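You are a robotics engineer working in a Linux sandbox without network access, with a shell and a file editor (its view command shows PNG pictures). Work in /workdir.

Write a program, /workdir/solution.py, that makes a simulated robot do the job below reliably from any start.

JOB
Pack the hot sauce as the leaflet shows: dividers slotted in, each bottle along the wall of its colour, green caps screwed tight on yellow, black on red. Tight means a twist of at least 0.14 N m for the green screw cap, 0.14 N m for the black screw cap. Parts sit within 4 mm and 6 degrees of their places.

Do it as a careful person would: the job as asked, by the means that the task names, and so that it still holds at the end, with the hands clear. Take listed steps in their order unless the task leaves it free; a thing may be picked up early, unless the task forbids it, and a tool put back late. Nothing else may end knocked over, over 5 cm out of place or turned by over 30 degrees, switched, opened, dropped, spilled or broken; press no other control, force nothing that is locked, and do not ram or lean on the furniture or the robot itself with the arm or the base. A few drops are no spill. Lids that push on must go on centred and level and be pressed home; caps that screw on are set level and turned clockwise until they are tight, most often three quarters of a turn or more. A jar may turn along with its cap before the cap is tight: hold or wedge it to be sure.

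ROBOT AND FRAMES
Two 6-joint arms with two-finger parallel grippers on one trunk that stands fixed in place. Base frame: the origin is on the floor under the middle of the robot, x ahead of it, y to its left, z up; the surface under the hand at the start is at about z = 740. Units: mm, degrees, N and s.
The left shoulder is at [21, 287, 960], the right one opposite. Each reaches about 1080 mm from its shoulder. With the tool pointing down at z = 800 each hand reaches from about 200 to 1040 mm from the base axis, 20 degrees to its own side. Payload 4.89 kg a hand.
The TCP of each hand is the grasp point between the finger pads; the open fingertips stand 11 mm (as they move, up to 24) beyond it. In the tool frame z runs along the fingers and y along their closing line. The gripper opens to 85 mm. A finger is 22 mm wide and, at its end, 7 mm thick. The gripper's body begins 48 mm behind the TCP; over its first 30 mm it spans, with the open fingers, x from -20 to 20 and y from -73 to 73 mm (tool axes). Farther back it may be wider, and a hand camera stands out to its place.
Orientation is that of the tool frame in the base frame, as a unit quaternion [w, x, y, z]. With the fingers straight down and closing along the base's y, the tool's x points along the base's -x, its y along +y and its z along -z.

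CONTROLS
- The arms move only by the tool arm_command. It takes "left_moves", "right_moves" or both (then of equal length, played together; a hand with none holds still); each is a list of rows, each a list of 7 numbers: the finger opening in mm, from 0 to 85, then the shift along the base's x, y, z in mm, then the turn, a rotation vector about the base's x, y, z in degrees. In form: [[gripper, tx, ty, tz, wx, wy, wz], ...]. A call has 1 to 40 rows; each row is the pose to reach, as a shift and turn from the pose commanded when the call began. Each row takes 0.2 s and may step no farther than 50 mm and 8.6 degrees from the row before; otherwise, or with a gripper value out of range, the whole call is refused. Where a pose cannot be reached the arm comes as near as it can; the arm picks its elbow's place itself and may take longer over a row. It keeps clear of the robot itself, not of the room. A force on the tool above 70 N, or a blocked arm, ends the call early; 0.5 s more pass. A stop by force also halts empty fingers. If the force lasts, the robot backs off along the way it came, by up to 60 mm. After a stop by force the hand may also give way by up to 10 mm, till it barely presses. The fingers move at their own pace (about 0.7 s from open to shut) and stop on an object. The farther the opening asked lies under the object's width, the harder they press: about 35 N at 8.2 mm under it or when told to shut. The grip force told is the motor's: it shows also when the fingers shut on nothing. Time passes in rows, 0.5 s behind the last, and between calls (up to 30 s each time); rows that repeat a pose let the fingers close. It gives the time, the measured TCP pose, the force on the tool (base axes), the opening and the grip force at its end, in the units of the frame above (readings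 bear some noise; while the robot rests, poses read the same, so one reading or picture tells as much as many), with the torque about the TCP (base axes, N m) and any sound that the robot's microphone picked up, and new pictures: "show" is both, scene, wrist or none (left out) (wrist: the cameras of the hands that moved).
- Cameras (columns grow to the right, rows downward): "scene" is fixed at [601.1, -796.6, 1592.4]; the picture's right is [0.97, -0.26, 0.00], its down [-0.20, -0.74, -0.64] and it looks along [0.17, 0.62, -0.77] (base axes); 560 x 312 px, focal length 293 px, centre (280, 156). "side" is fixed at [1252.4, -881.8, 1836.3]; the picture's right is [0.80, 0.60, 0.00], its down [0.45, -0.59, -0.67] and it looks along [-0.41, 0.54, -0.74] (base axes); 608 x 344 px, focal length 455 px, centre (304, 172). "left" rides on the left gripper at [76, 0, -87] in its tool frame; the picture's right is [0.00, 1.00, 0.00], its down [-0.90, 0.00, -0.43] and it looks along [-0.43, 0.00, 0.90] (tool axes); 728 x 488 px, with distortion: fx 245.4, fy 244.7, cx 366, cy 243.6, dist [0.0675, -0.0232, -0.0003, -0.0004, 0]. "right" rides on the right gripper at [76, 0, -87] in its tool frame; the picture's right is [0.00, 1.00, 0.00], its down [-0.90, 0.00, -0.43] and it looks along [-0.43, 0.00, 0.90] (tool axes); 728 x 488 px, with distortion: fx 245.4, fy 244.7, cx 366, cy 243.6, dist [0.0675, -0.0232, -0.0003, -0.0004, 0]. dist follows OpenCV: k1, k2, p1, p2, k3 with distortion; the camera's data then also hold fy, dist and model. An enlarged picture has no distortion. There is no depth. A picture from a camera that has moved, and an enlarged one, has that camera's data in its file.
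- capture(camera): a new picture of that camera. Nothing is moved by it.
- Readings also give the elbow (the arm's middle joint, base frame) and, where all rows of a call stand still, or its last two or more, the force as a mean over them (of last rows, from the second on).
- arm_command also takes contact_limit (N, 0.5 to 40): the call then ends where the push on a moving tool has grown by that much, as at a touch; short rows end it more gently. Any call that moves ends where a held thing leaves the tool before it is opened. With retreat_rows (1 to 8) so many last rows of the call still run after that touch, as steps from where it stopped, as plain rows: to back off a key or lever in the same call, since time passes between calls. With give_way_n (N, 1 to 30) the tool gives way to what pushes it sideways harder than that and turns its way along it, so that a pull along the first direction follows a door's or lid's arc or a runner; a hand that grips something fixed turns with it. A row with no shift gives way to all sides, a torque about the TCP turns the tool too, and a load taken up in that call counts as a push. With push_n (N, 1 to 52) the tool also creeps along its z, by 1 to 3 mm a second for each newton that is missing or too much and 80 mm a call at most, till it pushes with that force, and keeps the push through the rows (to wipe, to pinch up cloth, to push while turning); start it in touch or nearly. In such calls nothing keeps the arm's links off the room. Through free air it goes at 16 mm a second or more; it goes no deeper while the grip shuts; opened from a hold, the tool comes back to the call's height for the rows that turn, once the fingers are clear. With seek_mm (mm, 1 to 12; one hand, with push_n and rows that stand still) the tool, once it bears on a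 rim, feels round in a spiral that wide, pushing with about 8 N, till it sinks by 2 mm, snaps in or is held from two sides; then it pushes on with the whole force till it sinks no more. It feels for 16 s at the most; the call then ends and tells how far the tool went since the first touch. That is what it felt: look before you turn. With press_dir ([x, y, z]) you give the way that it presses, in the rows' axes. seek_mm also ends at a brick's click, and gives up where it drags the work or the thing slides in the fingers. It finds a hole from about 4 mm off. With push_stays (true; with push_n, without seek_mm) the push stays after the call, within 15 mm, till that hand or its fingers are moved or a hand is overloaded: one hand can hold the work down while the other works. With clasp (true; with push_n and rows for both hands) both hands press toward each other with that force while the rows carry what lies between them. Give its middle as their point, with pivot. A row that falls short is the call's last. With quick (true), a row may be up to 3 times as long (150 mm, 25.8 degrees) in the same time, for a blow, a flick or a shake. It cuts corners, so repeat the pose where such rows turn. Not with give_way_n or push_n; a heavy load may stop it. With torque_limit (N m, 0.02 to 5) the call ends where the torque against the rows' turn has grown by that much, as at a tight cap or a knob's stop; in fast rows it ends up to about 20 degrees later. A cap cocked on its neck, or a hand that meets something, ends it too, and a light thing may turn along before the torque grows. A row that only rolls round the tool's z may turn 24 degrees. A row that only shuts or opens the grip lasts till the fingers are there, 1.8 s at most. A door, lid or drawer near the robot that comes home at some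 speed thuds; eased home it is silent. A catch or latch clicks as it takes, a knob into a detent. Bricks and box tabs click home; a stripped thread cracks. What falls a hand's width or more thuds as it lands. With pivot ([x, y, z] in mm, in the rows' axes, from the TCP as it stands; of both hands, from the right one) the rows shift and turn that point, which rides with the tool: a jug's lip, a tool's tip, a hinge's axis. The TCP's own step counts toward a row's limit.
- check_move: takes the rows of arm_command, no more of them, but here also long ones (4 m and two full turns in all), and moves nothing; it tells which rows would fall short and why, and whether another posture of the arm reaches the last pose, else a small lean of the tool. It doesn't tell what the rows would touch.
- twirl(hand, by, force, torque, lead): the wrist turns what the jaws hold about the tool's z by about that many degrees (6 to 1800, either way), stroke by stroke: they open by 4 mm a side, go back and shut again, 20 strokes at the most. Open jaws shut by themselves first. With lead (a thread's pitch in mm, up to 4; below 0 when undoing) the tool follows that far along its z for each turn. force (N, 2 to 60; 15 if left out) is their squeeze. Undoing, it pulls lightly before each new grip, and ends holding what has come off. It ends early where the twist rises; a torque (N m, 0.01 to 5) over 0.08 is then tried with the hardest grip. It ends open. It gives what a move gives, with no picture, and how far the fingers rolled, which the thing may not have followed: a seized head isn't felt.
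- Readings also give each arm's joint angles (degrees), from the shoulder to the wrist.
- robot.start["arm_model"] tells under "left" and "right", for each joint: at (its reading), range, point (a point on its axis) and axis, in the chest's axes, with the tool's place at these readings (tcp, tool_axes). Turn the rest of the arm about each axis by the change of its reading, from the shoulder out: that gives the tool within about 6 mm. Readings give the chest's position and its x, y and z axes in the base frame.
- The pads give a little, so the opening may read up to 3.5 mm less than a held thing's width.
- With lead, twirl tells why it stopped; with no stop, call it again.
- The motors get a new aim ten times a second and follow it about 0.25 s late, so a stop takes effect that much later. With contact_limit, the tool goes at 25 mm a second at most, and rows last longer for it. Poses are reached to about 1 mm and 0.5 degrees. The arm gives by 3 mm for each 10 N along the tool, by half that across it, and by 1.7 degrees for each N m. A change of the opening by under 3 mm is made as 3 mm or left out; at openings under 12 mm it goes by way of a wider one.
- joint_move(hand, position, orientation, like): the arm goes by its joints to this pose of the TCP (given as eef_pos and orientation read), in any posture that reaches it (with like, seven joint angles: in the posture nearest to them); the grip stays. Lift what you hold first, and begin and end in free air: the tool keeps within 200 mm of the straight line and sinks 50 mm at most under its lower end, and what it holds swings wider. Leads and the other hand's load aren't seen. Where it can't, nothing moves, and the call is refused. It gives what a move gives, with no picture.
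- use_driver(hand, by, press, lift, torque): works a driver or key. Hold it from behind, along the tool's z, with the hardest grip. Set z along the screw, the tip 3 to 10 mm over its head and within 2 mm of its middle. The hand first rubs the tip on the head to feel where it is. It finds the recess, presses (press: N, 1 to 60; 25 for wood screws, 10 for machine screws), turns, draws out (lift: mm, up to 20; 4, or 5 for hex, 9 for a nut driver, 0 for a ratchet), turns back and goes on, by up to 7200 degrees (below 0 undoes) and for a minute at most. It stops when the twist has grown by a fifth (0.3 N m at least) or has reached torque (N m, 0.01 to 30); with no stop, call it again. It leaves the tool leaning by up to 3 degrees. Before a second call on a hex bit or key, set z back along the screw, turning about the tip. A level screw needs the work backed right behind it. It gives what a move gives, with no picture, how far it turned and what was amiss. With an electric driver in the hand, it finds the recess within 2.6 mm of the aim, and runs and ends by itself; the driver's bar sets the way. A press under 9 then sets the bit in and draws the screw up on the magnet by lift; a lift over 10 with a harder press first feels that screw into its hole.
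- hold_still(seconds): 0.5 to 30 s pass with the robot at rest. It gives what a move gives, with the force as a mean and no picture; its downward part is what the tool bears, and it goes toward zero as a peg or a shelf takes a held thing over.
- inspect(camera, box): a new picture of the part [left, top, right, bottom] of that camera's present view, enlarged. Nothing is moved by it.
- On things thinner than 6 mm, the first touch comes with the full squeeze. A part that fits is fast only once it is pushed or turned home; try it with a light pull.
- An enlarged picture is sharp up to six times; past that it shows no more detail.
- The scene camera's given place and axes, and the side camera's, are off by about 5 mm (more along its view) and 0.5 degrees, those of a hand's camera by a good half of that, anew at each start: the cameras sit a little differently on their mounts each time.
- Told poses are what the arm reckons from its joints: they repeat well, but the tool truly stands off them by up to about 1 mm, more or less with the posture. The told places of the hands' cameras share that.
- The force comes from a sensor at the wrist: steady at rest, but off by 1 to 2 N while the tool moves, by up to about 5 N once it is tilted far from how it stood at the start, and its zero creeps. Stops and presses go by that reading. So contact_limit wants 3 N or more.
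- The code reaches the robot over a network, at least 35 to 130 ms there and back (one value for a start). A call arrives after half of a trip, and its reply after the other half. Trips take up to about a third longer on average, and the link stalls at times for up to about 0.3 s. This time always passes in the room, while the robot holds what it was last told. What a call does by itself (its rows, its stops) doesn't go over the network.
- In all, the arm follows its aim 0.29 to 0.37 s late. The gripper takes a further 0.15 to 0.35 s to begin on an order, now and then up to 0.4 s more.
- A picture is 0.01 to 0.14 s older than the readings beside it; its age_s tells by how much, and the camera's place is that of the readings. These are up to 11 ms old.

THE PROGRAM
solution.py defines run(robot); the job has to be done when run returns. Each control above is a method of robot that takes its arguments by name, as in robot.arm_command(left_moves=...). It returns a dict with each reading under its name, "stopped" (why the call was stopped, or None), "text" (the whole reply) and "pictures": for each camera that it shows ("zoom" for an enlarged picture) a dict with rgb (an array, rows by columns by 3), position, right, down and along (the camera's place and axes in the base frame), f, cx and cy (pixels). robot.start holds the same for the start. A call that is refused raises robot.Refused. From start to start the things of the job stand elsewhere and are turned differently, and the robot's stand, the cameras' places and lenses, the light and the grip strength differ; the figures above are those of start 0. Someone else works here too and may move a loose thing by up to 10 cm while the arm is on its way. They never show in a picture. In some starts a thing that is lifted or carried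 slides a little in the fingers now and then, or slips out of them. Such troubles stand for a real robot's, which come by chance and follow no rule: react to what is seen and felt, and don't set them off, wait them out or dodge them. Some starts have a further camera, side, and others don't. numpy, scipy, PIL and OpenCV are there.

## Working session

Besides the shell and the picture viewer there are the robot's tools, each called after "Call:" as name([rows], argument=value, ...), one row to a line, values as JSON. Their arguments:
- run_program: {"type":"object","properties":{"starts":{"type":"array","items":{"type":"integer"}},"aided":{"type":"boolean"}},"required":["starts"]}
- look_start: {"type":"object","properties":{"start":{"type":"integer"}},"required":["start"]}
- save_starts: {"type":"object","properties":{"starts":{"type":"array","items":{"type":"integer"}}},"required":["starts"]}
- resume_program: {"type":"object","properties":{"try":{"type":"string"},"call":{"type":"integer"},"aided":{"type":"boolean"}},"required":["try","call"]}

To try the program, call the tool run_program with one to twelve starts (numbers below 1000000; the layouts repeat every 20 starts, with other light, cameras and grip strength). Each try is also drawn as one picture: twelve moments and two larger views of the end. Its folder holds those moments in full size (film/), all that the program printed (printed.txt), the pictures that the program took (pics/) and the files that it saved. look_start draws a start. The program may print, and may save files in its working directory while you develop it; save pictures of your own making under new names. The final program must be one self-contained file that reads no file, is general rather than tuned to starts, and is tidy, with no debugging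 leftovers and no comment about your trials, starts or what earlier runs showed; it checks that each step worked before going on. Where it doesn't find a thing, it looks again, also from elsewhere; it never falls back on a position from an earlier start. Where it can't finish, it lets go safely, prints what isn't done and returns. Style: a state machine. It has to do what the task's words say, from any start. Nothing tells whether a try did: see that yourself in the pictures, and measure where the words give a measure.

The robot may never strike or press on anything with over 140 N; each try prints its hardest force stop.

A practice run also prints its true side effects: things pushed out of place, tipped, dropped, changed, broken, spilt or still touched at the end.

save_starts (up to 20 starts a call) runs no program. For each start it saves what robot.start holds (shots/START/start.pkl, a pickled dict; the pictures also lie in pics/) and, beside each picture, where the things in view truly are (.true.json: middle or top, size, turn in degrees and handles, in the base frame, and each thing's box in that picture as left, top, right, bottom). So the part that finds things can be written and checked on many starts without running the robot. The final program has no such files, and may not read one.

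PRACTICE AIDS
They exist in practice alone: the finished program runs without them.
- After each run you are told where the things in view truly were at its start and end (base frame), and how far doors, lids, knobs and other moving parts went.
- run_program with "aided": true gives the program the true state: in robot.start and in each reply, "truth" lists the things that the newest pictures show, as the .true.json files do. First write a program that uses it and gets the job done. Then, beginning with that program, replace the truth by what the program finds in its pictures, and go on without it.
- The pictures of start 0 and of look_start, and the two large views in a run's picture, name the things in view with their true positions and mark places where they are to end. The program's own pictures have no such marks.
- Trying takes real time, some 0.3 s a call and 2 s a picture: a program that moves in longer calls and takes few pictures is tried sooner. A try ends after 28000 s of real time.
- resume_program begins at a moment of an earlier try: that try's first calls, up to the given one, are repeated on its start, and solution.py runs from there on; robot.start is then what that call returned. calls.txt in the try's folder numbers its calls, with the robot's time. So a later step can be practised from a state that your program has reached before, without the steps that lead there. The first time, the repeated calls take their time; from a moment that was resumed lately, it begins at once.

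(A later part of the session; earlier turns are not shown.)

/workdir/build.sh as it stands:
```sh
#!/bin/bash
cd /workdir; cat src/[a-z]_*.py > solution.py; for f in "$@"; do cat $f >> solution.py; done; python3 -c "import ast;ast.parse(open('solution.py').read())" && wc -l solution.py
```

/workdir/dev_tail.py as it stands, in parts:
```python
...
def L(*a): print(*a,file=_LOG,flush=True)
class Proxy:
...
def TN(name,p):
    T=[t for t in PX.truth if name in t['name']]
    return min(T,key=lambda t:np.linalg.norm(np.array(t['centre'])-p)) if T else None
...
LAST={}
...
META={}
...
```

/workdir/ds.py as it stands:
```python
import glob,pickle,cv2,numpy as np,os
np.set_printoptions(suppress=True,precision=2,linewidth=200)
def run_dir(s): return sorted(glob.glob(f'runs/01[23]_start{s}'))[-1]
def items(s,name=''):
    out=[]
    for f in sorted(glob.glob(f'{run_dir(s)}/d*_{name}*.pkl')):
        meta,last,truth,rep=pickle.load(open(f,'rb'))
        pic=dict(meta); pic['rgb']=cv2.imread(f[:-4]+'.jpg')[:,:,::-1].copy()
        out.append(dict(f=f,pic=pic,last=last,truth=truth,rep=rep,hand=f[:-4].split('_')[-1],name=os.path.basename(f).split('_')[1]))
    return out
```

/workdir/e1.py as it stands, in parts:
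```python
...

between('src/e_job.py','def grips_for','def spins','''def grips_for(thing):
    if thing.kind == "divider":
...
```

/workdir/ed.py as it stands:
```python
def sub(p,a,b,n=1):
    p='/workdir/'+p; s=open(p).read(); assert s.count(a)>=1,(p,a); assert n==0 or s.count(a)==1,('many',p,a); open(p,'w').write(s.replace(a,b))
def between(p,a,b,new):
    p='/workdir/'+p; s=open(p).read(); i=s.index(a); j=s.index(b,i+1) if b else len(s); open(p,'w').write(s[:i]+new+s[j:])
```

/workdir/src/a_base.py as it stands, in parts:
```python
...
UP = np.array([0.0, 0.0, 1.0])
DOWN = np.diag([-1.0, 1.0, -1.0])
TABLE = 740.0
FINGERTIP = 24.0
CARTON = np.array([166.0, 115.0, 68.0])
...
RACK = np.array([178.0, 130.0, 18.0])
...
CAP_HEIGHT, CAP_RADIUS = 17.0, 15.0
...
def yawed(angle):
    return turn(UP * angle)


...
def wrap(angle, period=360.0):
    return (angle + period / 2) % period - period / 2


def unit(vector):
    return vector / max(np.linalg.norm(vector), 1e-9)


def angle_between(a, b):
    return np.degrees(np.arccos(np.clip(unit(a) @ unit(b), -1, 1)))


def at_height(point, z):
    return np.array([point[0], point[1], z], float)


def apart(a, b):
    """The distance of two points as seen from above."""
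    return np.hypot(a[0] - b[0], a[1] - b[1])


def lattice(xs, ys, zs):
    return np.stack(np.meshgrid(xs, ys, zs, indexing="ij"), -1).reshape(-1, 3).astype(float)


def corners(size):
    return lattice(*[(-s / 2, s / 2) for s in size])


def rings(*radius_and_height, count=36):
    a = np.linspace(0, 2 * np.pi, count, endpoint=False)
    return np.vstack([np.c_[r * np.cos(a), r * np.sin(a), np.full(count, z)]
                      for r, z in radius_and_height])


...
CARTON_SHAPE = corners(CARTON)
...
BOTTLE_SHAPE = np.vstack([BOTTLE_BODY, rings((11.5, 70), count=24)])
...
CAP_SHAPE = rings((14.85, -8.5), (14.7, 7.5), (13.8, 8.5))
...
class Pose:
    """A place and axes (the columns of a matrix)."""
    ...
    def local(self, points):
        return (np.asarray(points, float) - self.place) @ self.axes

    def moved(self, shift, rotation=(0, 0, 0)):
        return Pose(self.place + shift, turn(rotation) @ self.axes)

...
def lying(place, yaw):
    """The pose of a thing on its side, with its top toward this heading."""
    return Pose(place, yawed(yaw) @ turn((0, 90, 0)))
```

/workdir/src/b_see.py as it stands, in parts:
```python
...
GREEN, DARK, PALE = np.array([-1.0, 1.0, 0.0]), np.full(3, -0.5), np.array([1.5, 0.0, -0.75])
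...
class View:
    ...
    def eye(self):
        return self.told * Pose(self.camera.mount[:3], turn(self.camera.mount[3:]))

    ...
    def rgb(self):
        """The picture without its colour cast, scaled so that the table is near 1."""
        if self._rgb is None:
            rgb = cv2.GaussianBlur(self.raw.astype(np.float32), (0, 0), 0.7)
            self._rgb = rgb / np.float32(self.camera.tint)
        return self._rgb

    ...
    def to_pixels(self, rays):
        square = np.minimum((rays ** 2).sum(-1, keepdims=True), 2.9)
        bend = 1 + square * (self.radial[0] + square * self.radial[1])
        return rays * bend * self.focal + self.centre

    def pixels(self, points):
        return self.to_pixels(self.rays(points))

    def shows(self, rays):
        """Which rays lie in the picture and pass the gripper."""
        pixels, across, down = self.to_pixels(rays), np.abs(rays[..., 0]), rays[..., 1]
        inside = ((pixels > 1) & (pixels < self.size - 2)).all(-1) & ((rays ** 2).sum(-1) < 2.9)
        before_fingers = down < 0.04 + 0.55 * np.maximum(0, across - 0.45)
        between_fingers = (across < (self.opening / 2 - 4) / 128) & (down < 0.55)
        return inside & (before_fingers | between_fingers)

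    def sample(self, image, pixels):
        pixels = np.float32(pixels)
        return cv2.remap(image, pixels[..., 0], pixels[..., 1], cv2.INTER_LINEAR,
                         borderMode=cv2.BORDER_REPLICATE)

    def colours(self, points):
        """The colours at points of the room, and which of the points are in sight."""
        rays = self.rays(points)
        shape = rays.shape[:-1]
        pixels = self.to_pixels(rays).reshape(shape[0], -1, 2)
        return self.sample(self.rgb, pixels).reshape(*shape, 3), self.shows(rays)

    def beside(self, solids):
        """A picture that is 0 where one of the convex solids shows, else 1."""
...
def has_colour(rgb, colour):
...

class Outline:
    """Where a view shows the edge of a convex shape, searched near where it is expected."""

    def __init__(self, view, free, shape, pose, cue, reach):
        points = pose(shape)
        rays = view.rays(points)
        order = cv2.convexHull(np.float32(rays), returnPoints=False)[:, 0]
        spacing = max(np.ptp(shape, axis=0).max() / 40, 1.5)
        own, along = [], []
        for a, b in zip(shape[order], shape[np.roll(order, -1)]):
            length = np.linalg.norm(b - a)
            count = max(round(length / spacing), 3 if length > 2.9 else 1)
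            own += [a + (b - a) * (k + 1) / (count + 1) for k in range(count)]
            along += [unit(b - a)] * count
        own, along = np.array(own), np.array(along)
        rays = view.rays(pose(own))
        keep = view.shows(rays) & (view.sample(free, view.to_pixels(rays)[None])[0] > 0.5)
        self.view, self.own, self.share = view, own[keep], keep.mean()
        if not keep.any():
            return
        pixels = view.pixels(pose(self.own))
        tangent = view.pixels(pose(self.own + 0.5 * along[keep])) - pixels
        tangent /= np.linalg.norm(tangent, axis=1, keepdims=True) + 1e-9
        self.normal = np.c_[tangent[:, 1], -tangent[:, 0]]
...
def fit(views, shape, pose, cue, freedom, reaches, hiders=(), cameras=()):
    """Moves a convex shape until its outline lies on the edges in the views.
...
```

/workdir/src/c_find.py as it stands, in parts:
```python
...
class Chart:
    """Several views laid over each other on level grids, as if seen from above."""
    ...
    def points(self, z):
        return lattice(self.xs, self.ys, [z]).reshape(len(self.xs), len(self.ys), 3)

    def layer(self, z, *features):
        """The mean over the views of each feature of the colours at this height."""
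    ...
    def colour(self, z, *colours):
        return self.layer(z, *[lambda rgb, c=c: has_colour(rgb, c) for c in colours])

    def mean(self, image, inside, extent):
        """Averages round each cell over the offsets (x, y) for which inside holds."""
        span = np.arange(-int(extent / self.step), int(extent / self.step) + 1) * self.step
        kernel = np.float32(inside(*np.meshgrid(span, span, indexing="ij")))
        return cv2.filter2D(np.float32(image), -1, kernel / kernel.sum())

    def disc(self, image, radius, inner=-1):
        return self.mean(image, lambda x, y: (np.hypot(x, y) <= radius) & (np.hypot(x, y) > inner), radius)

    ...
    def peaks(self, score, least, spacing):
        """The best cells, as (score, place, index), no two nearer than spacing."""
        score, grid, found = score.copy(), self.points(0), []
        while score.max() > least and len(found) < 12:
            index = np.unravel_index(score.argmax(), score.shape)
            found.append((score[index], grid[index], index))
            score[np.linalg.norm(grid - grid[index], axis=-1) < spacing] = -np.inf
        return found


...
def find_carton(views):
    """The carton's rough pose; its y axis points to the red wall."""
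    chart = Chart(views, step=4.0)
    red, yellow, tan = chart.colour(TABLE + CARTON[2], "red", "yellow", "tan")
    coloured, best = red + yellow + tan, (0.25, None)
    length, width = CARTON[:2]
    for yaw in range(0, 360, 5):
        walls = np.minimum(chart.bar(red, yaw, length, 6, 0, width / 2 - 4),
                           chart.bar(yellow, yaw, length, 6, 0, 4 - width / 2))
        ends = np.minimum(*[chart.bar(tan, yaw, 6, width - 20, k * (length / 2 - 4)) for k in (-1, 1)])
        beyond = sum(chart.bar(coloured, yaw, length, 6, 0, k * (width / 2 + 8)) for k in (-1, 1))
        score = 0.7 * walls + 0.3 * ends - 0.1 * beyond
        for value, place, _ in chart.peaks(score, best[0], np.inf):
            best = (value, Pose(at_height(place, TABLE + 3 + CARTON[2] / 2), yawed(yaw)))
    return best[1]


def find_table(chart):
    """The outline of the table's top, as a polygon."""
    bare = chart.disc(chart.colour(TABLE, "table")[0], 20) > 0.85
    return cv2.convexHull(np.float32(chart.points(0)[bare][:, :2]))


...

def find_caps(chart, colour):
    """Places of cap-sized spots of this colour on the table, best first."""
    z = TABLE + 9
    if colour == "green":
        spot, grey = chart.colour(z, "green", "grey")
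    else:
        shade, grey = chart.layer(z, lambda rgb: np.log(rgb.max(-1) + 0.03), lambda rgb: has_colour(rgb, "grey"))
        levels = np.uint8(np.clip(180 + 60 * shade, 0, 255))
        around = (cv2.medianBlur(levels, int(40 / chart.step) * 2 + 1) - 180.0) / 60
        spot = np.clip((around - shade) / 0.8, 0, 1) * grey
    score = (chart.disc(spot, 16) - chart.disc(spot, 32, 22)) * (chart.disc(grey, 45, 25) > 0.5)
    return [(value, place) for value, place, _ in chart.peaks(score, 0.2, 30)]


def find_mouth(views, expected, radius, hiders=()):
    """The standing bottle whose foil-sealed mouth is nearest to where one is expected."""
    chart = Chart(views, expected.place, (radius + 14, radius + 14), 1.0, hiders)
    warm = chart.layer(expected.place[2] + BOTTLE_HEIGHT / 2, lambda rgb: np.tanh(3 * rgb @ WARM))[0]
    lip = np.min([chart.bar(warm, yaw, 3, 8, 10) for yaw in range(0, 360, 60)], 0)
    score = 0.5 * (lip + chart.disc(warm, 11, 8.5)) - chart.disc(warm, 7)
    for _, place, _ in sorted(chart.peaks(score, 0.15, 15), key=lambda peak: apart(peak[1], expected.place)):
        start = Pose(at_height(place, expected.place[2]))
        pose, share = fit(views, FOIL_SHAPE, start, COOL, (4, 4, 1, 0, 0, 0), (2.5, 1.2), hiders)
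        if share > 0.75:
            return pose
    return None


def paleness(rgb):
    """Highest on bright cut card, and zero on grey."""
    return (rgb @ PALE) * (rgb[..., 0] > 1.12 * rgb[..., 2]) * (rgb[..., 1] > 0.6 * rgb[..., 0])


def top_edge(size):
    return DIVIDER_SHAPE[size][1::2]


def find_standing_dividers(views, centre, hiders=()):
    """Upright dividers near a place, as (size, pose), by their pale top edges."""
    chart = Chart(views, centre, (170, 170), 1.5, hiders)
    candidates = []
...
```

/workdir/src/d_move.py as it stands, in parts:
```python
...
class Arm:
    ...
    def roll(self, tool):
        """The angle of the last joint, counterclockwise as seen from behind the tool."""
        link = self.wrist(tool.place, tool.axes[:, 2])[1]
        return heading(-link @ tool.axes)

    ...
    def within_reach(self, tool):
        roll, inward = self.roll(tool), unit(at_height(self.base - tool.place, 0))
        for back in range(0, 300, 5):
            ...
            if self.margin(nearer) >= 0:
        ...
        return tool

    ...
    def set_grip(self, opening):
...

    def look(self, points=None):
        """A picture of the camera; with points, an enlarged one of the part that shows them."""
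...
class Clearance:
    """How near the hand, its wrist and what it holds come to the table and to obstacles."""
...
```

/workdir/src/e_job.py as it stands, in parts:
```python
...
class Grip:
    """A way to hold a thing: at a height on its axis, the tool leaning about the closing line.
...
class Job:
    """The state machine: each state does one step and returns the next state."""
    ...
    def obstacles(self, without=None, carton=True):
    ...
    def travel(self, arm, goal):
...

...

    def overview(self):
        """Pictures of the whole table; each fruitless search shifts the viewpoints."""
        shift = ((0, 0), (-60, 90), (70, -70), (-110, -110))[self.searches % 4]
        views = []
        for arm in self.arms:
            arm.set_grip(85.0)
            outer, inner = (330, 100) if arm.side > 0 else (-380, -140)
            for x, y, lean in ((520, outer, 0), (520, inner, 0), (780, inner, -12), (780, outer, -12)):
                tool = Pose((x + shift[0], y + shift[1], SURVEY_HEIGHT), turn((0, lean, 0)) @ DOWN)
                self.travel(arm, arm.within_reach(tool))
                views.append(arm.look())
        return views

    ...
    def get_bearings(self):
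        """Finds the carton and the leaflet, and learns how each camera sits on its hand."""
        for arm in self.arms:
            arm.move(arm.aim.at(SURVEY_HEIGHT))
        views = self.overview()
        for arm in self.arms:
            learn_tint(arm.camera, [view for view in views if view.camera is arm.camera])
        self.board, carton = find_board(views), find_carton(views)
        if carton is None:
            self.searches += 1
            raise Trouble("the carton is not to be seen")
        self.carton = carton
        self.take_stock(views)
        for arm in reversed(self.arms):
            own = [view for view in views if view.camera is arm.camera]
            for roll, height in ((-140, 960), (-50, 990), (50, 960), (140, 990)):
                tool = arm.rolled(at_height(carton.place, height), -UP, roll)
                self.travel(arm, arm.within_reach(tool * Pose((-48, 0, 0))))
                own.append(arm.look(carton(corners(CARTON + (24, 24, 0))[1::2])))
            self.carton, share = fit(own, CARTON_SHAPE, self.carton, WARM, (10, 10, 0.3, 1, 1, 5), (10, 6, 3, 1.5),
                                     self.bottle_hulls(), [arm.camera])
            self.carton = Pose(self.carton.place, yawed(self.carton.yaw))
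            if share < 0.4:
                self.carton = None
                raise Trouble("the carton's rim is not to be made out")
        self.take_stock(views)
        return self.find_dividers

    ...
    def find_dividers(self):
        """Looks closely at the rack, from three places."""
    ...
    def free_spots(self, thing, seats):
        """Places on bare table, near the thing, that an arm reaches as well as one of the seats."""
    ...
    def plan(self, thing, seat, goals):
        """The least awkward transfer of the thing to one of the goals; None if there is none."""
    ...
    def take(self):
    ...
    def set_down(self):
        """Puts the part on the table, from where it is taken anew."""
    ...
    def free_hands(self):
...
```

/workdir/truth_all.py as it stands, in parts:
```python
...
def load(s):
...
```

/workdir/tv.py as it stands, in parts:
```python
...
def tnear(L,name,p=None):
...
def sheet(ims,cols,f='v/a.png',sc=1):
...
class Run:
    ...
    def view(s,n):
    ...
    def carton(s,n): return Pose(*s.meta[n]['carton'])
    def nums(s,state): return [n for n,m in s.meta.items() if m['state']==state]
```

View /workdir/v/a.png

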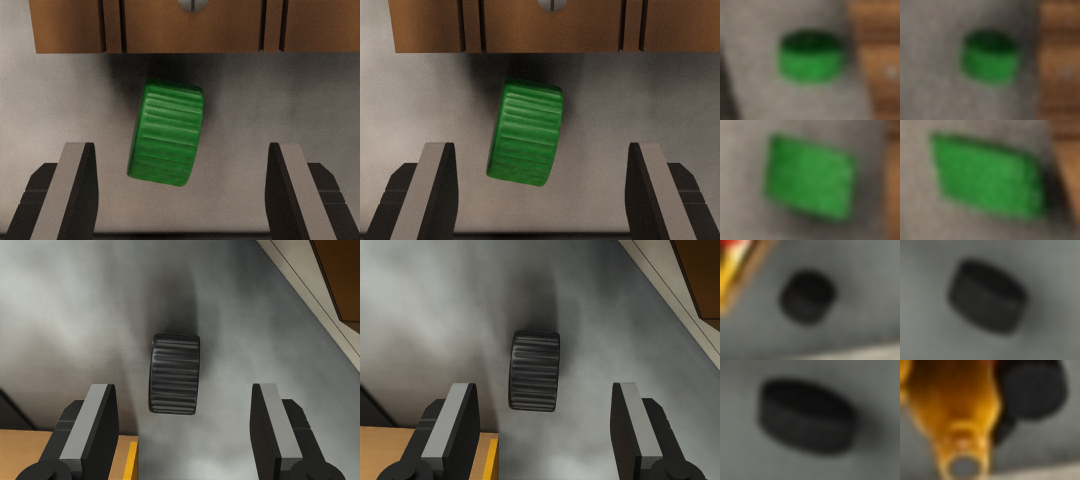

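```bash
cd /workdir && python3 - <<'E'
from ed import *
sub('src/e_job.py','''    def overview(self):''','''    def look_from(self, arm, tool, points=None):
        """A picture from this pose, or from as little above it as leaves the hand room."""
        clearance = Clearance(arm, self.obstacles(), arm.grip)
        for rise in range(0, 300, 20):
            pose = arm.within_reach(tool.moved(UP * rise))
            if clearance(pose) > 20:
                break
        self.travel(arm, pose)
        return arm.look(points)

    def look_around(self, place, width):
        """Enlarged pictures of a place from four sides."""
        arm, views = min(self.arms, key=lambda arm: apart(arm.base, place)), []
        for yaw in (45, 135, 225, 315):
            axes = yawed(wrap(yaw + 90, 180)) @ DOWN
            tool = Pose(place + 170 * (UP + yawed(yaw)[:, 0]), axes) * Pose((-60, 0, 0))
            views.append(self.look_from(arm, tool, place + corners((width, width, 40))))
        return views

    def overview(self):''')
sub('src/e_job.py','''                self.travel(arm, arm.within_reach(tool))
                views.append(arm.look())''','''                views.append(self.look_from(arm, tool))''')
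sub('src/e_job.py','''                self.travel(arm, arm.within_reach(tool * Pose((-48, 0, 0))))
                own.append(arm.look(carton(corners(CARTON + (24, 24, 0))[1::2])))''','''                own.append(self.look_from(arm, tool * Pose((-48, 0, 0)), carton(corners(CARTON + (24, 24, 0))[1::2])))''')
sub('src/e_job.py','''                self.travel(arm, arm.within_reach(tool))
                views.append(arm.look(self.rack(corners(RACK + (50, 50, 100))[1::2])))''','''                views.append(self.look_from(arm, tool, self.rack(corners(RACK + (50, 50, 100))[1::2])))''')
E
cat > x_caps.py <<'E'

_gf=grips_for
def carry(j,th,goals,grips):
    global grips_for
    grips_for=lambda t:grips
    j.transfer=t=j.plan(th,None,goals); grips_for=_gf
    if not t: L('   no plan',th); return False
    L('   stage',th,t.arm.name,t.grip.lean,t.goal.place,t.goal.tilt)
    t.arm.set_grip(t.grip.opening); j.travel(t.arm,t.hover)
    LAST['state']='hover'; t.arm.look(Pose(th.pose.place)(corners((64,64,20))))
    tr=TN('cap',th.pose.place); L('   truth',tr['centre'],tr['tilt'],'off',np.array(tr['centre'])-th.pose.place)
    if apart(tr['centre'],th.pose.place)>2.5:
        th.pose=Pose(at_height(tr['centre'],th.pose.place[2]),th.pose.axes)
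        return carry(j,th,goals,grips)
    j.take(); j.set_down(); return True
def stage(j):
    j.get_bearings(); j.find_dividers()
    dark=j.chart.layer(TABLE,lambda rgb:has_colour(rgb,'grey')&(rgb.mean(-1)<0.5))[0]
    G=j.chart.points(TABLE+3)[::4,::4][j.chart.disc(dark,20)[::4,::4]>0.9]; G=np.array([g for g in G if apart(g,j.carton.place)<230])
    rng=np.random.default_rng(int(j.carton.yaw+180)); out=[]
    want={'black':[('mat',(0,90,180)[rng.integers(3)]),('table',180),('table',90)],'green':[('table',180),('table',90)]}
    for th in [t for t in j.things if t.kind=='cap']:
        if not want[th.sort]: continue
        where,tilt=want[th.sort].pop(0)
        try:
            M=G[cdist(G[:,:2],j.obstacles(th)[:,:2]).min(1)>35] if len(G) else G
            final=list(M[rng.permutation(len(M))[:12]]) if where=='mat' and len(M) else j.free_spots(th,j.seats[-6:])
            if tilt==0: carry(j,th,[Pose(s+UP*8.5) for s in final],_gf(th))
            else:
                ok=carry(j,th,[lying(s+UP*15,y+rng.uniform(0,45)) for s in (final if tilt==90 else j.free_spots(th,j.seats[-6:])) for y in range(0,360,45)],[Grip(0,l,b,45,29.4) for l,b in((30,23),(-30,23),(45,25),(-45,25))])
                if ok and tilt==180: carry(j,th,[Pose(s+UP*8.5,DOWN) for s in final],[Grip(0,l,22,45,29.4) for l in(135,-135,150,-150)])
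        except Trouble as e:
            L('   stage trouble',e); j.free_hands()
        out.append(th)
    LAST['state']='survey'; j.overview()
    for th in out:
        tr=TN('cap',th.pose.place); LAST['state']='around'; j.look_around(at_height(th.pose.place,752),80)
        tr=TN('cap',th.pose.place); L('   staged',th,th.pose.place,round(th.pose.tilt),'truth',tr['centre'],tr['tilt'])
        STAGED.append((th.sort,th.pose.place,th.pose.axes,tr))
        if th.pose.tilt<45 or th.pose.tilt>135:
            arm=min(j.arms,key=lambda a:apart(a.base,th.pose.place)); arm.set_grip(45.0); LAST['state']='hover'
            j.look_from(arm,Pose(th.pose.place+UP*47,DOWN),th.pose.place+corners((64,64,20)))
STAGED=[]
def run(robot):
    global PX,JOB
    PX=Proxy(robot); JOB=j=Job(PX)
    try: stage(j)
    except Exception: L(_tb.format_exc()); print('CRASH',_tb.format_exc()[-600:])
    _pk.dump((META,{a.name:(a.camera.mount,a.camera.tint) for a in j.arms}),open('meta.pkl','wb')); _pk.dump(STAGED,open('staged.pkl','wb'))
    L(f'end calls {PX.n} t {PX.t} pics {PX.pics}')
E
./build.sh dev_tail.py x_caps.py
```

```text
1500 solution.py
```

Call:
run_program(starts=[0,14,19], aided=true)

```text
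start 0: the program ran to its end; ended at 407 s after 205 calls; force stops 0; side effects: none; picture: runs/024_start0/film.png
truly, at the start (base frame, mm): sauce carton middle [729.0, -67.0, 777.0], turned -143.0 degrees; long divider middle [857.0, 250.0, 776.0], turned -90.0 degrees; short divider middle [815.0, 250.0, 776.0], turned -90.0 degrees; short divider middle [773.0, 250.0, 776.0], turned -90.0 degrees; yellow sauce bottle middle [604.0, -472.0, 810.0], turned -11.0 degrees; yellow sauce bottle middle [681.0, -263.0, 810.0], turned 41.0 degrees; yellow sauce bottle middle [568.0, -271.0, 810.0], turned -158.0 degrees; red sauce bottle middle [875.0, -340.0, 810.0], turned -100.0 degrees; red sauce bottle middle [887.0, -50.0, 810.0], turned -71.0 degrees; red sauce bottle middle [858.0, -467.0, 810.0], turned -93.0 degrees; green screw cap middle [616.0, 167.0, 748.0], turned -174.0 degrees; green screw cap middle [523.0, -184.0, 748.0], turned -161.0 degrees; green screw cap middle [674.0, 270.0, 748.0], turned 42.0 degrees; black screw cap middle [787.0, 125.0, 748.0], turned -169.0 degrees; black screw cap middle [812.0, -567.0, 748.0], turned 11.0 degrees; black screw cap middle [616.0, 98.0, 748.0], turned -119.0 degrees
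truly, at the end (base frame, mm): sauce carton middle [729.0, -67.0, 777.0], turned -143.0 degrees; long divider middle [857.0, 250.0, 776.0], turned -90.0 degrees; short divider middle [815.0, 250.0, 776.0], turned -90.0 degrees; short divider middle [773.0, 250.0, 776.0], turned -90.0 degrees; yellow sauce bottle middle [604.0, -472.0, 810.0], turned -11.0 degrees; yellow sauce bottle middle [681.0, -263.0, 810.0], turned 41.0 degrees; yellow sauce bottle middle [568.0, -271.0, 810.0], turned -158.0 degrees; red sauce bottle middle [875.0, -340.0, 810.0], turned -100.0 degrees; red sauce bottle middle [887.0, -50.0, 810.0], turned -71.0 degrees; red sauce bottle middle [858.0, -467.0, 810.0], turned -93.0 degrees; green screw cap middle [610.0, 190.0, 748.0], turned 143.0 degrees; green screw cap middle [523.0, -184.0, 748.0], turned -161.0 degrees; green screw cap middle [670.0, 269.0, 755.0], turned -169.0 degrees; black screw cap middle [571.0, 110.0, 748.0], turned -73.0 degrees; black screw cap middle [817.0, -570.0, 755.0], turned 174.0 degrees; black screw cap middle [670.0, 60.0, 751.0], turned -119.0 degrees

start 14: the program ran to its end; ended at 374 s after 187 calls; force stops 0; side effects: none; picture: runs/024_start14/film.png
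truly, at the start (base frame, mm): sauce carton middle [697.0, 62.0, 777.0], turned 110.0 degrees; long divider middle [757.0, 350.0, 776.0], turned -90.0 degrees; short divider middle [715.0, 350.0, 776.0], turned -90.0 degrees; short divider middle [673.0, 350.0, 776.0], turned -90.0 degrees; yellow sauce bottle middle [774.0, -309.0, 810.0], turned -12.0 degrees; yellow sauce bottle middle [603.0, -247.0, 810.0], turned 34.0 degrees; yellow sauce bottle middle [565.0, -162.0, 810.0], turned -34.0 degrees; red sauce bottle middle [534.0, -453.0, 810.0], turned -178.0 degrees; red sauce bottle middle [647.0, -345.0, 810.0], turned -55.0 degrees; red sauce bottle middle [870.0, -391.0, 810.0], turned 20.0 degrees; green screw cap middle [451.0, -2.0, 748.0], turned 142.0 degrees; green screw cap middle [633.0, -476.0, 748.0], turned -21.0 degrees; green screw cap middle [567.0, 257.0, 748.0], turned -1.0 degrees; black screw cap middle [476.0, 459.0, 748.0], turned -147.0 degrees; black screw cap middle [726.0, -127.0, 748.0], turned 72.0 degrees; black screw cap middle [573.0, 342.0, 748.0], turned -155.0 degrees
truly, at the end (base frame, mm): sauce carton middle [697.0, 62.0, 777.0], turned 110.0 degrees; long divider middle [757.0, 350.0, 776.0], turned -90.0 degrees; short divider middle [715.0, 350.0, 776.0], turned -90.0 degrees; short divider middle [673.0, 350.0, 776.0], turned -90.0 degrees; yellow sauce bottle middle [774.0, -309.0, 810.0], turned -12.0 degrees; yellow sauce bottle middle [603.0, -247.0, 810.0], turned 34.0 degrees; yellow sauce bottle middle [565.0, -162.0, 810.0], turned -34.0 degrees; red sauce bottle middle [534.0, -453.0, 810.0], turned -178.0 degrees; red sauce bottle middle [647.0, -345.0, 810.0], turned -55.0 degrees; red sauce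 bottle middle [870.0, -391.0, 810.0], turned 20.0 degrees; green screw cap middle [451.0, -2.0, 748.0], turned 142.0 degrees; green screw cap middle [651.0, -503.0, 755.0], turned -96.0 degrees; green screw cap middle [572.0, 248.0, 755.0], turned 153.0 degrees; black screw cap middle [470.0, 450.0, 755.0], turned 126.0 degrees; black screw cap middle [601.0, -50.0, 751.0], turned 71.0 degrees; black screw cap middle [570.0, 350.0, 748.0], turned 80.0 degrees

start 19: the program ran to its end; ended at 345 s after 173 calls; force stops 0; side effects: none; picture: runs/024_start19/film.png
truly, at the start (base frame, mm): sauce carton middle [607.0, 10.0, 777.0], turned 100.0 degrees; long divider middle [757.0, 300.0, 776.0], turned -90.0 degrees; short divider middle [715.0, 300.0, 776.0], turned -90.0 degrees; short divider middle [673.0, 300.0, 776.0], turned -90.0 degrees; yellow sauce bottle middle [750.0, -263.0, 810.0], turned 35.0 degrees; yellow sauce bottle middle [472.0, -302.0, 810.0], turned 90.0 degrees; yellow sauce bottle middle [754.0, -186.0, 810.0], turned 167.0 degrees; red sauce bottle middle [800.0, -49.0, 810.0], turned 6.0 degrees; red sauce bottle middle [530.0, -468.0, 810.0], turned -43.0 degrees; red sauce bottle middle [616.0, -183.0, 810.0], turned -6.0 degrees; green screw cap middle [831.0, 339.0, 748.0], turned 54.0 degrees; green screw cap middle [675.0, -254.0, 748.0], turned 136.0 degrees; green screw cap middle [530.0, 223.0, 748.0], turned 72.0 degrees; black screw cap middle [586.0, 266.0, 748.0], turned -125.0 degrees; black screw cap middle [764.0, -119.0, 748.0], turned -46.0 degrees; black screw cap middle [509.0, 362.0, 748.0], turned 2.0 degrees
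truly, at the end (base frame, mm): sauce carton middle [607.0, 10.0, 777.0], turned 100.0 degrees; long divider middle [757.0, 300.0, 776.0], turned -90.0 degrees; short divider middle [715.0, 300.0, 776.0], turned -90.0 degrees; short divider middle [673.0, 300.0, 776.0], turned -90.0 degrees; yellow sauce bottle middle [750.0, -263.0, 810.0], turned 35.0 degrees; yellow sauce bottle middle [472.0, -302.0, 810.0], turned 90.0 degrees; yellow sauce bottle middle [754.0, -186.0, 810.0], turned 167.0 degrees; red sauce bottle middle [800.0, -49.0, 810.0], turned 6.0 degrees; red sauce bottle middle [530.0, -468.0, 810.0], turned -43.0 degrees; red sauce bottle middle [616.0, -183.0, 810.0], turned -6.0 degrees; green screw cap middle [869.0, 330.0, 755.0], turned 15.0 degrees; green screw cap middle [675.0, -254.0, 748.0], turned 136.0 degrees; green screw cap middle [510.0, 210.0, 755.0], turned -145.0 degrees; black screw cap middle [701.0, 79.0, 758.0], turned -51.0 degrees; black screw cap middle [764.0, -119.0, 748.0], turned -46.0 degrees; black screw cap middle [510.0, 370.0, 748.0], turned -165.0 degrees
```

```bash
cd /workdir; grep -h -E "staged|stage trouble|no plan|truth \[" runs/024_*/log.txt | cut -c1-110 | grep -v "truth.*off \[[- 0-1.]*\]"; grep -h "held" runs/024_*/log.txt | awk '{print $2}' | sort | uniq -c | tr '\n' ' '; cat > t25.py <<'E'
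from tv import *
ims=[]
for name in ('024_start0','024_start14','024_start19'):
    R=Run(name); ns=R.nums('around'); S=pickle.load(open(R.d+'/staged.pkl','rb'))
    for k,(sort,p,ax,tr) in enumerate(S):
        c=np.array(tr['centre'])
        for n in ns[4*k:4*k+4]:
            v=R.view(n); px=v.pixels(c+corners((40,40,30))); m=px.mean(0); w=int(np.ptp(px,axis=0).max())
            im=cv2.resize(cv2.getRectSubPix(np.ascontiguousarray(v.raw[:,:,::-1]),(w,w),tuple(map(float,m))),(150,150),interpolation=cv2.INTER_AREA)
            im=np.uint8(255*(im/255)**0.7); cv2.putText(im,f"{tr['tilt']}",(2,12),0,0.45,(0,255,255)); ims.append(im)
sheet(ims,8)
E
python3 t25.py
```

```text
   truth [616.0, 167.0, 748.0] 0 off [-0.6 -0.5 -0.5]
   truth [674.0, 270.0, 748.0] 0 off [-0.4 -0.4 -0.5]
   truth [616.0, 98.0, 748.0] 0 off [-0.1  0.4 -0.5]
   truth [787.0, 125.0, 748.0] 0 off [-0.2  0.6 -0.5]
   truth [573.0, 109.0, 755.0] 90 off [ 3. -1.  0.]
   truth [812.0, -567.0, 748.0] 0 off [ 0.4 -0.5 -0.5]
   staged green cap [610.  190.  748.5] 180 truth [610.0, 190.0, 748.0] 180
   staged green cap [670. 270. 755.] 90 truth [670.0, 269.0, 755.0] 90
   staged black cap [670.   60.  751.5] 0 truth [670.0, 60.0, 751.0] 0
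   staged black cap [570.  110.  748.5] 180 truth [571.0, 110.0, 748.0] 180
   staged black cap [ 810. -570.  755.] 90 truth [817.0, -570.0, 755.0] 90
   truth [633.0, -476.0, 748.0] 0 off [ 2.2 -1.  -0.5]
   no plan green cap
   truth [567.0, 257.0, 748.0] 0 off [ 1.9  0.1 -0.5]
   truth [726.0, -127.0, 748.0] 0 off [ 1.5 -0.4 -0.5]
   truth [573.0, 342.0, 748.0] 0 off [ 1.5  1.  -0.5]
   truth [476.0, 459.0, 748.0] 0 off [ 1.3  1.1 -0.5]
   staged green cap [ 650. -510.  755.] 90 truth [651.0, -503.0, 755.0] 90
   staged green cap [570. 250. 755.] 90 truth [572.0, 248.0, 755.0] 90
   staged black cap [600.  -50.  751.5] 0 truth [601.0, -50.0, 751.0] 0
   staged black cap [570.  350.  748.5] 180 truth [570.0, 350.0, 748.0] 180
   staged black cap [470. 450. 755.] 90 truth [470.0, 450.0, 755.0] 90
   truth [530.0, 223.0, 748.0] 0 off [ 0.2  0.8 -0.5]
   stage trouble there is no clear way for the hand
   truth [831.0, 339.0, 748.0] 0 off [ 1.5  1.1 -0.5]
   truth [586.0, 266.0, 748.0] 0 off [ 0.4  1.6 -0.5]
   truth [509.0, 362.0, 748.0] 0 off [ 0.8  1.6 -0.5]
   truth [512.0, 368.0, 755.0] 90 off [ 2. -2.  0.]
   no plan black cap
   staged green cap [510. 210. 755.] 90 truth [510.0, 210.0, 755.0] 89
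   staged green cap [870. 330. 755.] 90 truth [869.0, 330.0, 755.0] 90
   staged black cap [700.  80. 758.] 90 truth [701.0, 79.0, 758.0] 90
   staged black cap [510.  370.  748.5] 180 truth [510.0, 370.0, 748.0] 180
   staged black cap [ 763.3 -120.2  748.5] 0 truth [764.0, -119.0, 748.0] 0
      2 28.8       5 29.1       2 29.2       3 29.5       4 29.6       2 29.7 
```

View /workdir/v/a.png

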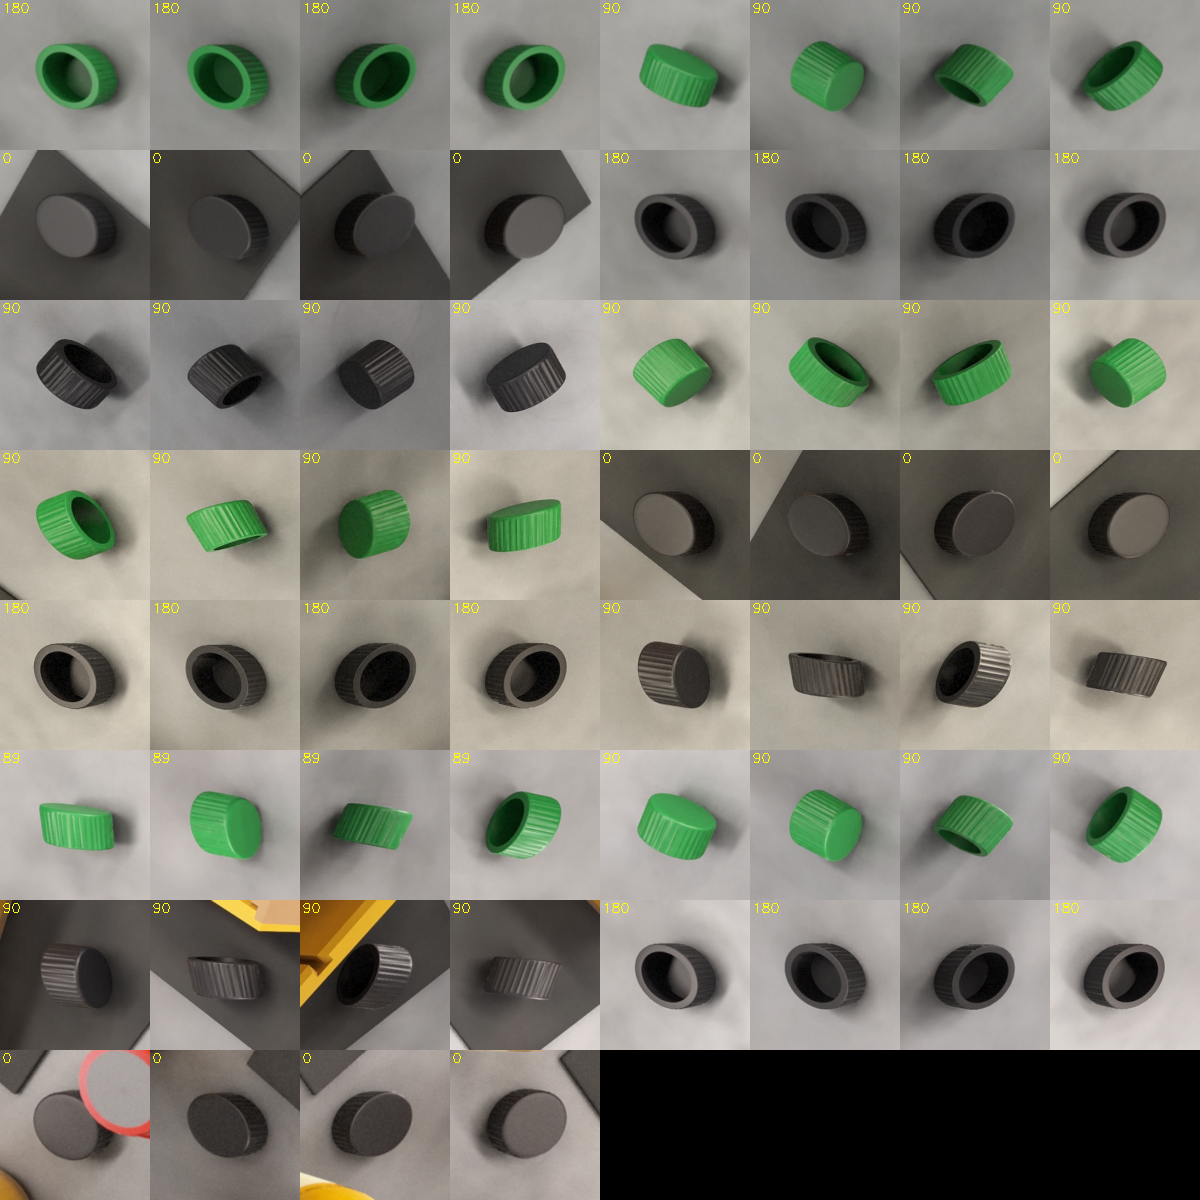

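```bash
cd /workdir && cat > t27.py <<'E'
from tv import *
ims=[]
for name in ('024_start0','024_start14','024_start19','023_start5','023_start18'):
    R=Run(name); ns=R.nums('survey')[-8:]; V=[R.view(n) for n in ns]; C=R.carton(ns[0])
    T=list({tuple(t['centre']):t for n in ns for t in R.meta[n]['truth']}.values())
    hid=[C(CARTON_SHAPE)]+[Pose(t['centre'])(BOTTLE_SHAPE) for t in T if 'bottle' in t['name'] and t['centre'][2]>813]
    ch=Chart(V,hiders=hid); tab=find_table(ch); o=[]
    for col,cue in (('green',GREEN),('black',DARK)):
        for sc,p in find_caps(ch,col):
            if cv2.pointPolygonTest(tab,(float(p[0]),float(p[1])),True)<-15: continue
            t=tnear(T,col,at_height(p,750)); d=apart(p,t['centre']); q,sh=fit(V,CAP_SHAPE,Pose(at_height(p,748.5)),cue,(8,8,0,0,0,0),(8,4,3),hid)
            o.append(f"{col[0]}{sc:.2f}/{sh:.2f}"+(f"[t{t['tilt']} z{t['centre'][2]:.0f} d{d:.0f}]" if d<25 else ''))
    print(name,' '.join(o))
    ch=Chart(V,C.place,(220,220),1.5,hid); sh=ch.layer(TABLE+9,lambda rgb:np.log(rgb.max(-1)+0.03)+3)[0]; ims.append(np.uint8(np.clip(sh*80,0,255)))
sheet(ims[:3],3,sc=1.3)
E
python3 t27.py
```

```text
024_start0 g0.93/0.80[t0 z748 d1] g0.88/0.85[t180 z748 d0] g0.67/0.44[t90 z755 d4] b0.89/0.92[t180 z748 d1] b0.78/0.75[t90 z755 d6] b0.77/0.22 b0.72/0.25 b0.71/0.34 b0.70/0.27 b0.61/0.27 b0.61/0.35 b0.60/0.21
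024_start14 g0.95/0.94[t0 z748 d1] g0.85/0.54[t90 z755 d2] g0.76/0.42[t90 z755 d2] b0.90/0.93[t180 z748 d4] b0.85/0.61[t90 z755 d0] b0.63/0.18 b0.61/0.30 b0.58/0.28 b0.56/0.30 b0.56/0.22 b0.54/0.17 b0.54/0.23
024_start19 g0.80/0.66[t0 z748 d1] g0.69/0.46[t89 z755 d4] g0.69/0.47[t90 z755 d3] b0.88/0.80[t180 z748 d4] b0.79/0.88[t0 z748 d2] b0.73/0.42 b0.65/0.33 b0.64/0.47 b0.63/0.20 b0.59/0.34 b0.57/0.24 b0.54/0.24 b0.47/0.38
023_start5 g0.75/0.43[t90 z755 d2] g0.23/0.02 g0.20/0.10 b0.70/0.26 b0.68/0.29 b0.65/0.22 b0.65/0.29 b0.64/0.17 b0.62/0.22 b0.62/0.30 b0.57/0.25 b0.53/0.18 b0.48/0.41
023_start18 g0.97/0.79[t0 z748 d1] g0.95/0.88[t0 z748 d1] g0.95/0.83[t0 z748 d2] b0.89/0.67[t90 z755 d3] b0.73/0.30 b0.68/0.22 b0.63/0.25 b0.61/0.31 b0.60/0.31 b0.56/0.26 b0.43/0.37 b0.42/0.32 b0.40/0.35
```

View /workdir/v/a.png

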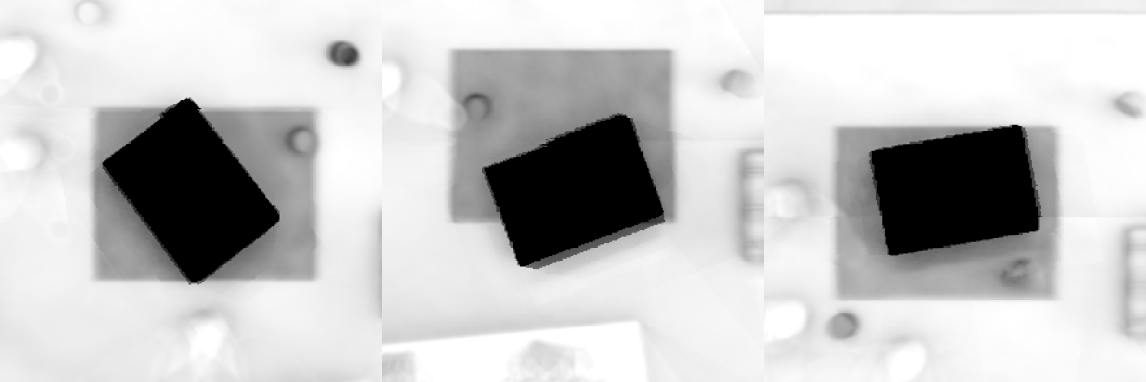

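```bash
cd /workdir && cat > e1.py <<'E'
from ed import *
between('src/c_find.py','def find_caps','def find_mouth','''def find_caps(chart, colour):
    """Places of cap-sized spots of this colour on the table, best first."""
    z = TABLE + 10
    if colour == "green":
        spot, grey = chart.colour(z, "green", "grey")
    else:
        shade, grey = chart.layer(z, lambda rgb: np.log(rgb.max(-1) + 0.03), lambda rgb: has_colour(rgb, "grey"))
        shade[chart.count < 2] = shade.min()
        brush = cv2.getStructuringElement(cv2.MORPH_ELLIPSE, (int(24 / chart.step) * 2 + 1,) * 2)
        spot = np.tanh(cv2.morphologyEx(shade, cv2.MORPH_BLACKHAT, brush) / 0.5) * grey * (chart.count >= 2)
    score = (chart.disc(spot, 17) - chart.disc(spot, 34, 24)) * (chart.disc(grey, 45, 25) > 0.3)
    return [(value, at_height(place, z)) for value, place, _ in chart.peaks(score, 0.1, 30)]


def sweep(views, shape, poses, reach, step, hiders=()):
    """Shifts each pose over a level grid; gives the one whose outline lies best on edges, and how well."""
    span = np.arange(-reach, reach + step / 2, step)
    shifts = lattice(span, span, [0])
    total, count = np.zeros((2, len(poses), len(shifts)))
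    for view in views:
        scale = view.eye.local(poses[0].place)[2] / view.focal[0]
        level = np.log(view.rgb + 0.04) @ np.float32((0.5, 0, 0.5))
        level = cv2.GaussianBlur(level, (0, 0), max(0.4 * step / abs(scale), 0.3))
        free = view.beside(hiders)
        for k, pose in enumerate(poses):
            own, along = silhouette(view, shape, pose)
            normal = view.pixels(pose(own + along)) - view.pixels(pose(own))
            normal = normal[:, ::-1] * (1, -1) / (np.linalg.norm(normal, axis=1, keepdims=True) + 1e-9)
            normal *= max(0.7 * step / abs(scale), 1)
            rays = view.rays(pose(own) + shifts[:, None])
            pixels = view.to_pixels(rays)
            seen = view.shows(rays) * view.sample(free, pixels)
            contrast = np.abs(view.sample(level, pixels + normal) - view.sample(level, pixels - normal))
            total[k] += (contrast / (contrast + 0.12) * seen).mean(1)
            count[k] += seen.mean(1)
    score = total / np.maximum(count, min(len(views), 1.5))
    k, n = np.unravel_index(score.argmax(), score.shape)
    return poses[k].moved(shifts[n]), score[k, n]


def cap_postures(place):
    """The ways in which a cap can rest on the table or on the mat."""
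    return [pose for ground in (TABLE, TABLE + MAT) for pose in [Pose(at_height(place, ground + CAP_HEIGHT / 2))] + [
        lying(at_height(place, ground + CAP_RADIUS), yaw) for yaw in range(0, 180, 15)]]


def hollowness(views, pose):
    """How much darker than its rim the middle of a cap's +z end is, in the views that face it."""
    steps, weights = [0.0], [1e-3]
    for view in views:
        facing = unit(view.eye.place - pose.place) @ pose.axes[:, 2]
        (inner, seen), (rim, _) = (view.colours(pose(rings((radius, CAP_HEIGHT / 2)))) for radius in (9.5, 13.2))
        if facing > 0.2 and seen.mean() > 0.5:
            steps.append(np.median(np.log((rim.sum(1) + 0.02) / (inner.sum(1) + 0.02))[seen]))
            weights.append(facing ** 2)
    return np.average(steps, weights=weights)


''')
between('src/b_see.py','class Outline','''        rays = view.rays(pose(own))''','''def silhouette(view, shape, pose):
    """Points along the outline that a convex shape has in a view, and its direction there, in the shape's frame."""
    order = cv2.convexHull(np.float32(view.rays(pose(shape))), returnPoints=False)[:, 0]
    spacing = max(np.ptp(shape, axis=0).max() / 40, 1.5)
    own, along = [], []
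    for a, b in zip(shape[order], shape[np.roll(order, -1)]):
        length = np.linalg.norm(b - a)
        count = max(round(length / spacing), 3 if length > 2.9 else 1)
        own += [a + (b - a) * (k + 1) / (count + 1) for k in range(count)]
        along += [unit(b - a)] * count
    return np.array(own), np.array(along)


class Outline:
    """Where a view shows the edge of a convex shape, searched near where it is expected."""

    def __init__(self, view, free, shape, pose, cue, reach):
        own, along = silhouette(view, shape, pose)
''')
sub('src/a_base.py','TABLE = 740.0','TABLE, MAT = 740.0, 3.0')
sub('src/c_find.py','TABLE + 3 + CARTON','TABLE + MAT + CARTON')
sub('src/c_find.py','len(found) < 12','len(found) < 16')
E
python3 e1.py; cat > t27.py <<'E'
from tv import *
for name in sys.argv[1:]:
    R=Run(name); ns=R.nums('survey')[-8:] or R.nums('get_bearings')[:8]; V=[R.view(n) for n in ns]; C=R.carton(R.nums('find_dividers')[0] if ns[0]<10 else ns[0])
    T=list({tuple(t['centre']):t for n in ns for t in R.meta[n]['truth']}.values())
    hid=[C(CARTON_SHAPE)]+[Pose(t['centre'])(BOTTLE_SHAPE) for t in T if 'bottle' in t['name'] and t['tilt']<10]
    ch=Chart(V,hiders=hid); tab=find_table(ch); o=[]; t0=time.time()
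    for col,cue in (('black',DARK),):
        for sc,p in find_caps(ch,col):
            if cv2.pointPolygonTest(tab,(float(p[0]),float(p[1])),True)<-15: continue
            t=tnear(T,col,at_height(p,750)); d=apart(p,t['centre']); q,sh=sweep([v for v in V if v.shows(v.rays(p[None]))[0]],CAP_SHAPE,cap_postures(p)[::2]+cap_postures(p)[13:14],8,2,hid)
            o.append(f"{sc:.2f}/{sh:.2f}"+(f"[t{t['tilt']}:{q.tilt:.0f} z{t['centre'][2]:.0f} d{apart(q.place,t['centre']):.0f}]" if d<25 else ''))
    print(name,' '.join(o[:8]),'%.1fs'%(time.time()-t0))
E
python3 t27.py 024_start0 024_start14 024_start19 023_start18 022_start16 022_start12 021_start7
cat > t28.py <<'E'
from tv import *
for name in sys.argv[1:]:
    R=Run(name); ns=R.nums('around'); S=pickle.load(open(R.d+'/staged.pkl','rb'))
    for k,(sort,p,ax,tr) in enumerate(S):
        V=[R.view(n) for n in ns[4*k:4*k+4]]; C=R.carton(ns[0]); hid=[C(CARTON_SHAPE)]; t0=time.time()
        q,sc=sweep(V,CAP_SHAPE,cap_postures(p+(5,-6,0)),18,2,hid)
        q2,sc2=sweep(V,CAP_SHAPE,[q.moved(UP*z,UP*a) for z in (-3,0,3) for a in ((0,) if q.tilt<9 else (-8,-4,0,4,8))],2.1,0.7,hid)
        print(name[9:],sort,tr['tilt'],'%.2f %.2f'%(sc,sc2),round(q2.tilt),(q2.place-tr['centre']).round(1),'ang %.0f'%angle_between(q2.axes[:,2],ax[:,2]),'hollow %.2f %.2f'%(hollowness(V,q2),hollowness(V,q2*Pose((0,0,0),DOWN))),'%.1fs'%(time.time()-t0))
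E
python3 t28.py 024_start0 024_start14 024_start19
```

```text
024_start0 0.92/0.85[t180:0 z748 d1] 0.81/0.86[t90:90 z755 d2] 0.60/0.48 0.59/0.48 0.58/0.43 0.56/0.35 0.53/0.48 0.52/0.34 1.2s
024_start14 0.90/0.87[t180:0 z748 d1] 0.81/0.84[t90:90 z755 d2] 0.61/0.52 0.56/0.45 0.43/0.57[t0:0 z751 d2] 0.42/0.51 0.39/0.47 0.38/0.44 1.1s
024_start19 0.89/0.82[t180:0 z748 d1] 0.86/0.83[t0:0 z748 d1] 0.50/0.43 0.45/0.64 0.44/0.55[t90:90 z758 d2] 0.42/0.45 0.39/0.47 0.38/0.42 1.5s
023_start18 0.85/0.79[t90:90 z755 d1] 0.45/0.47 0.44/0.47 0.42/0.47 0.42/0.52 0.36/0.50 0.35/0.34 0.34/0.34 1.5s
022_start16 0.88/0.83[t0:0 z748 d1] 0.86/0.81[t0:0 z748 d2] 0.73/0.77[t0:0 z748 d1] 0.62/0.50 0.60/0.46 0.59/0.46 0.56/0.49 0.54/0.31 1.5s
022_start12 0.85/0.86[t0:0 z748 d0] 0.85/0.84[t0:0 z748 d0] 0.85/0.84[t0:0 z748 d1] 0.64/0.50 0.44/0.35 0.43/0.47 0.42/0.45 0.40/0.41 1.4s
021_start7 0.90/0.85[t0:0 z748 d1] 0.89/0.85[t0:0 z748 d0] 0.85/0.83[t0:0 z748 d2] 0.59/0.49 0.52/0.43 0.51/0.50 0.47/0.36 0.44/0.39 1.1s
0 green 180 0.83 0.76 0 [0.3 0.7 0.5] ang 180 hollow 1.64 0.00 0.6s
0 green 90 0.80 0.71 90 [ 0.3  1.  -3. ] ang 0 hollow 0.01 1.08 0.7s
0 black 0 0.66 0.57 0 [-0.4  0.6  0.5] ang 0 hollow 0.00 0.00 0.6s
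0 black 180 0.87 0.81 0 [0.  0.  0.5] ang 180 hollow 2.15 0.00 0.6s
0 black 90 0.85 0.82 90 [0.  1.3 0. ] ang 178 hollow 1.63 -0.01 0.7s
14 green 90 0.79 0.70 90 [-2.   0.3  0. ] ang 179 hollow 0.92 0.04 0.7s
14 green 90 0.84 0.73 90 [-0.3  0.   0. ] ang 178 hollow 1.16 0.01 0.7s
14 black 0 0.68 0.64 0 [-1.4  0.7  0.5] ang 0 hollow -0.03 0.00 0.6s
14 black 180 0.85 0.81 0 [-0.3  0.   0.5] ang 180 hollow 2.08 0.00 0.6s
14 black 90 0.82 0.74 90 [-1.  0.  0.] ang 2 hollow 0.04 1.50 0.7s
19 green 89 0.78 0.70 90 [ 0.3  0.  -3. ] ang 1 hollow 0.02 1.27 0.7s
19 green 90 0.85 0.72 90 [0. 0. 0.] ang 0 hollow 0.02 1.14 0.7s
19 black 90 0.60 0.54 90 [ 1.3  0.3 -3. ] ang 2 hollow 0.12 0.65 0.7s
19 black 180 0.85 0.83 0 [0.3 0.  0.5] ang 180 hollow 2.06 0.00 0.7s
19 black 0 0.78 0.70 0 [-1.   0.1  0.5] ang 0 hollow 0.01 0.00 0.6s
```

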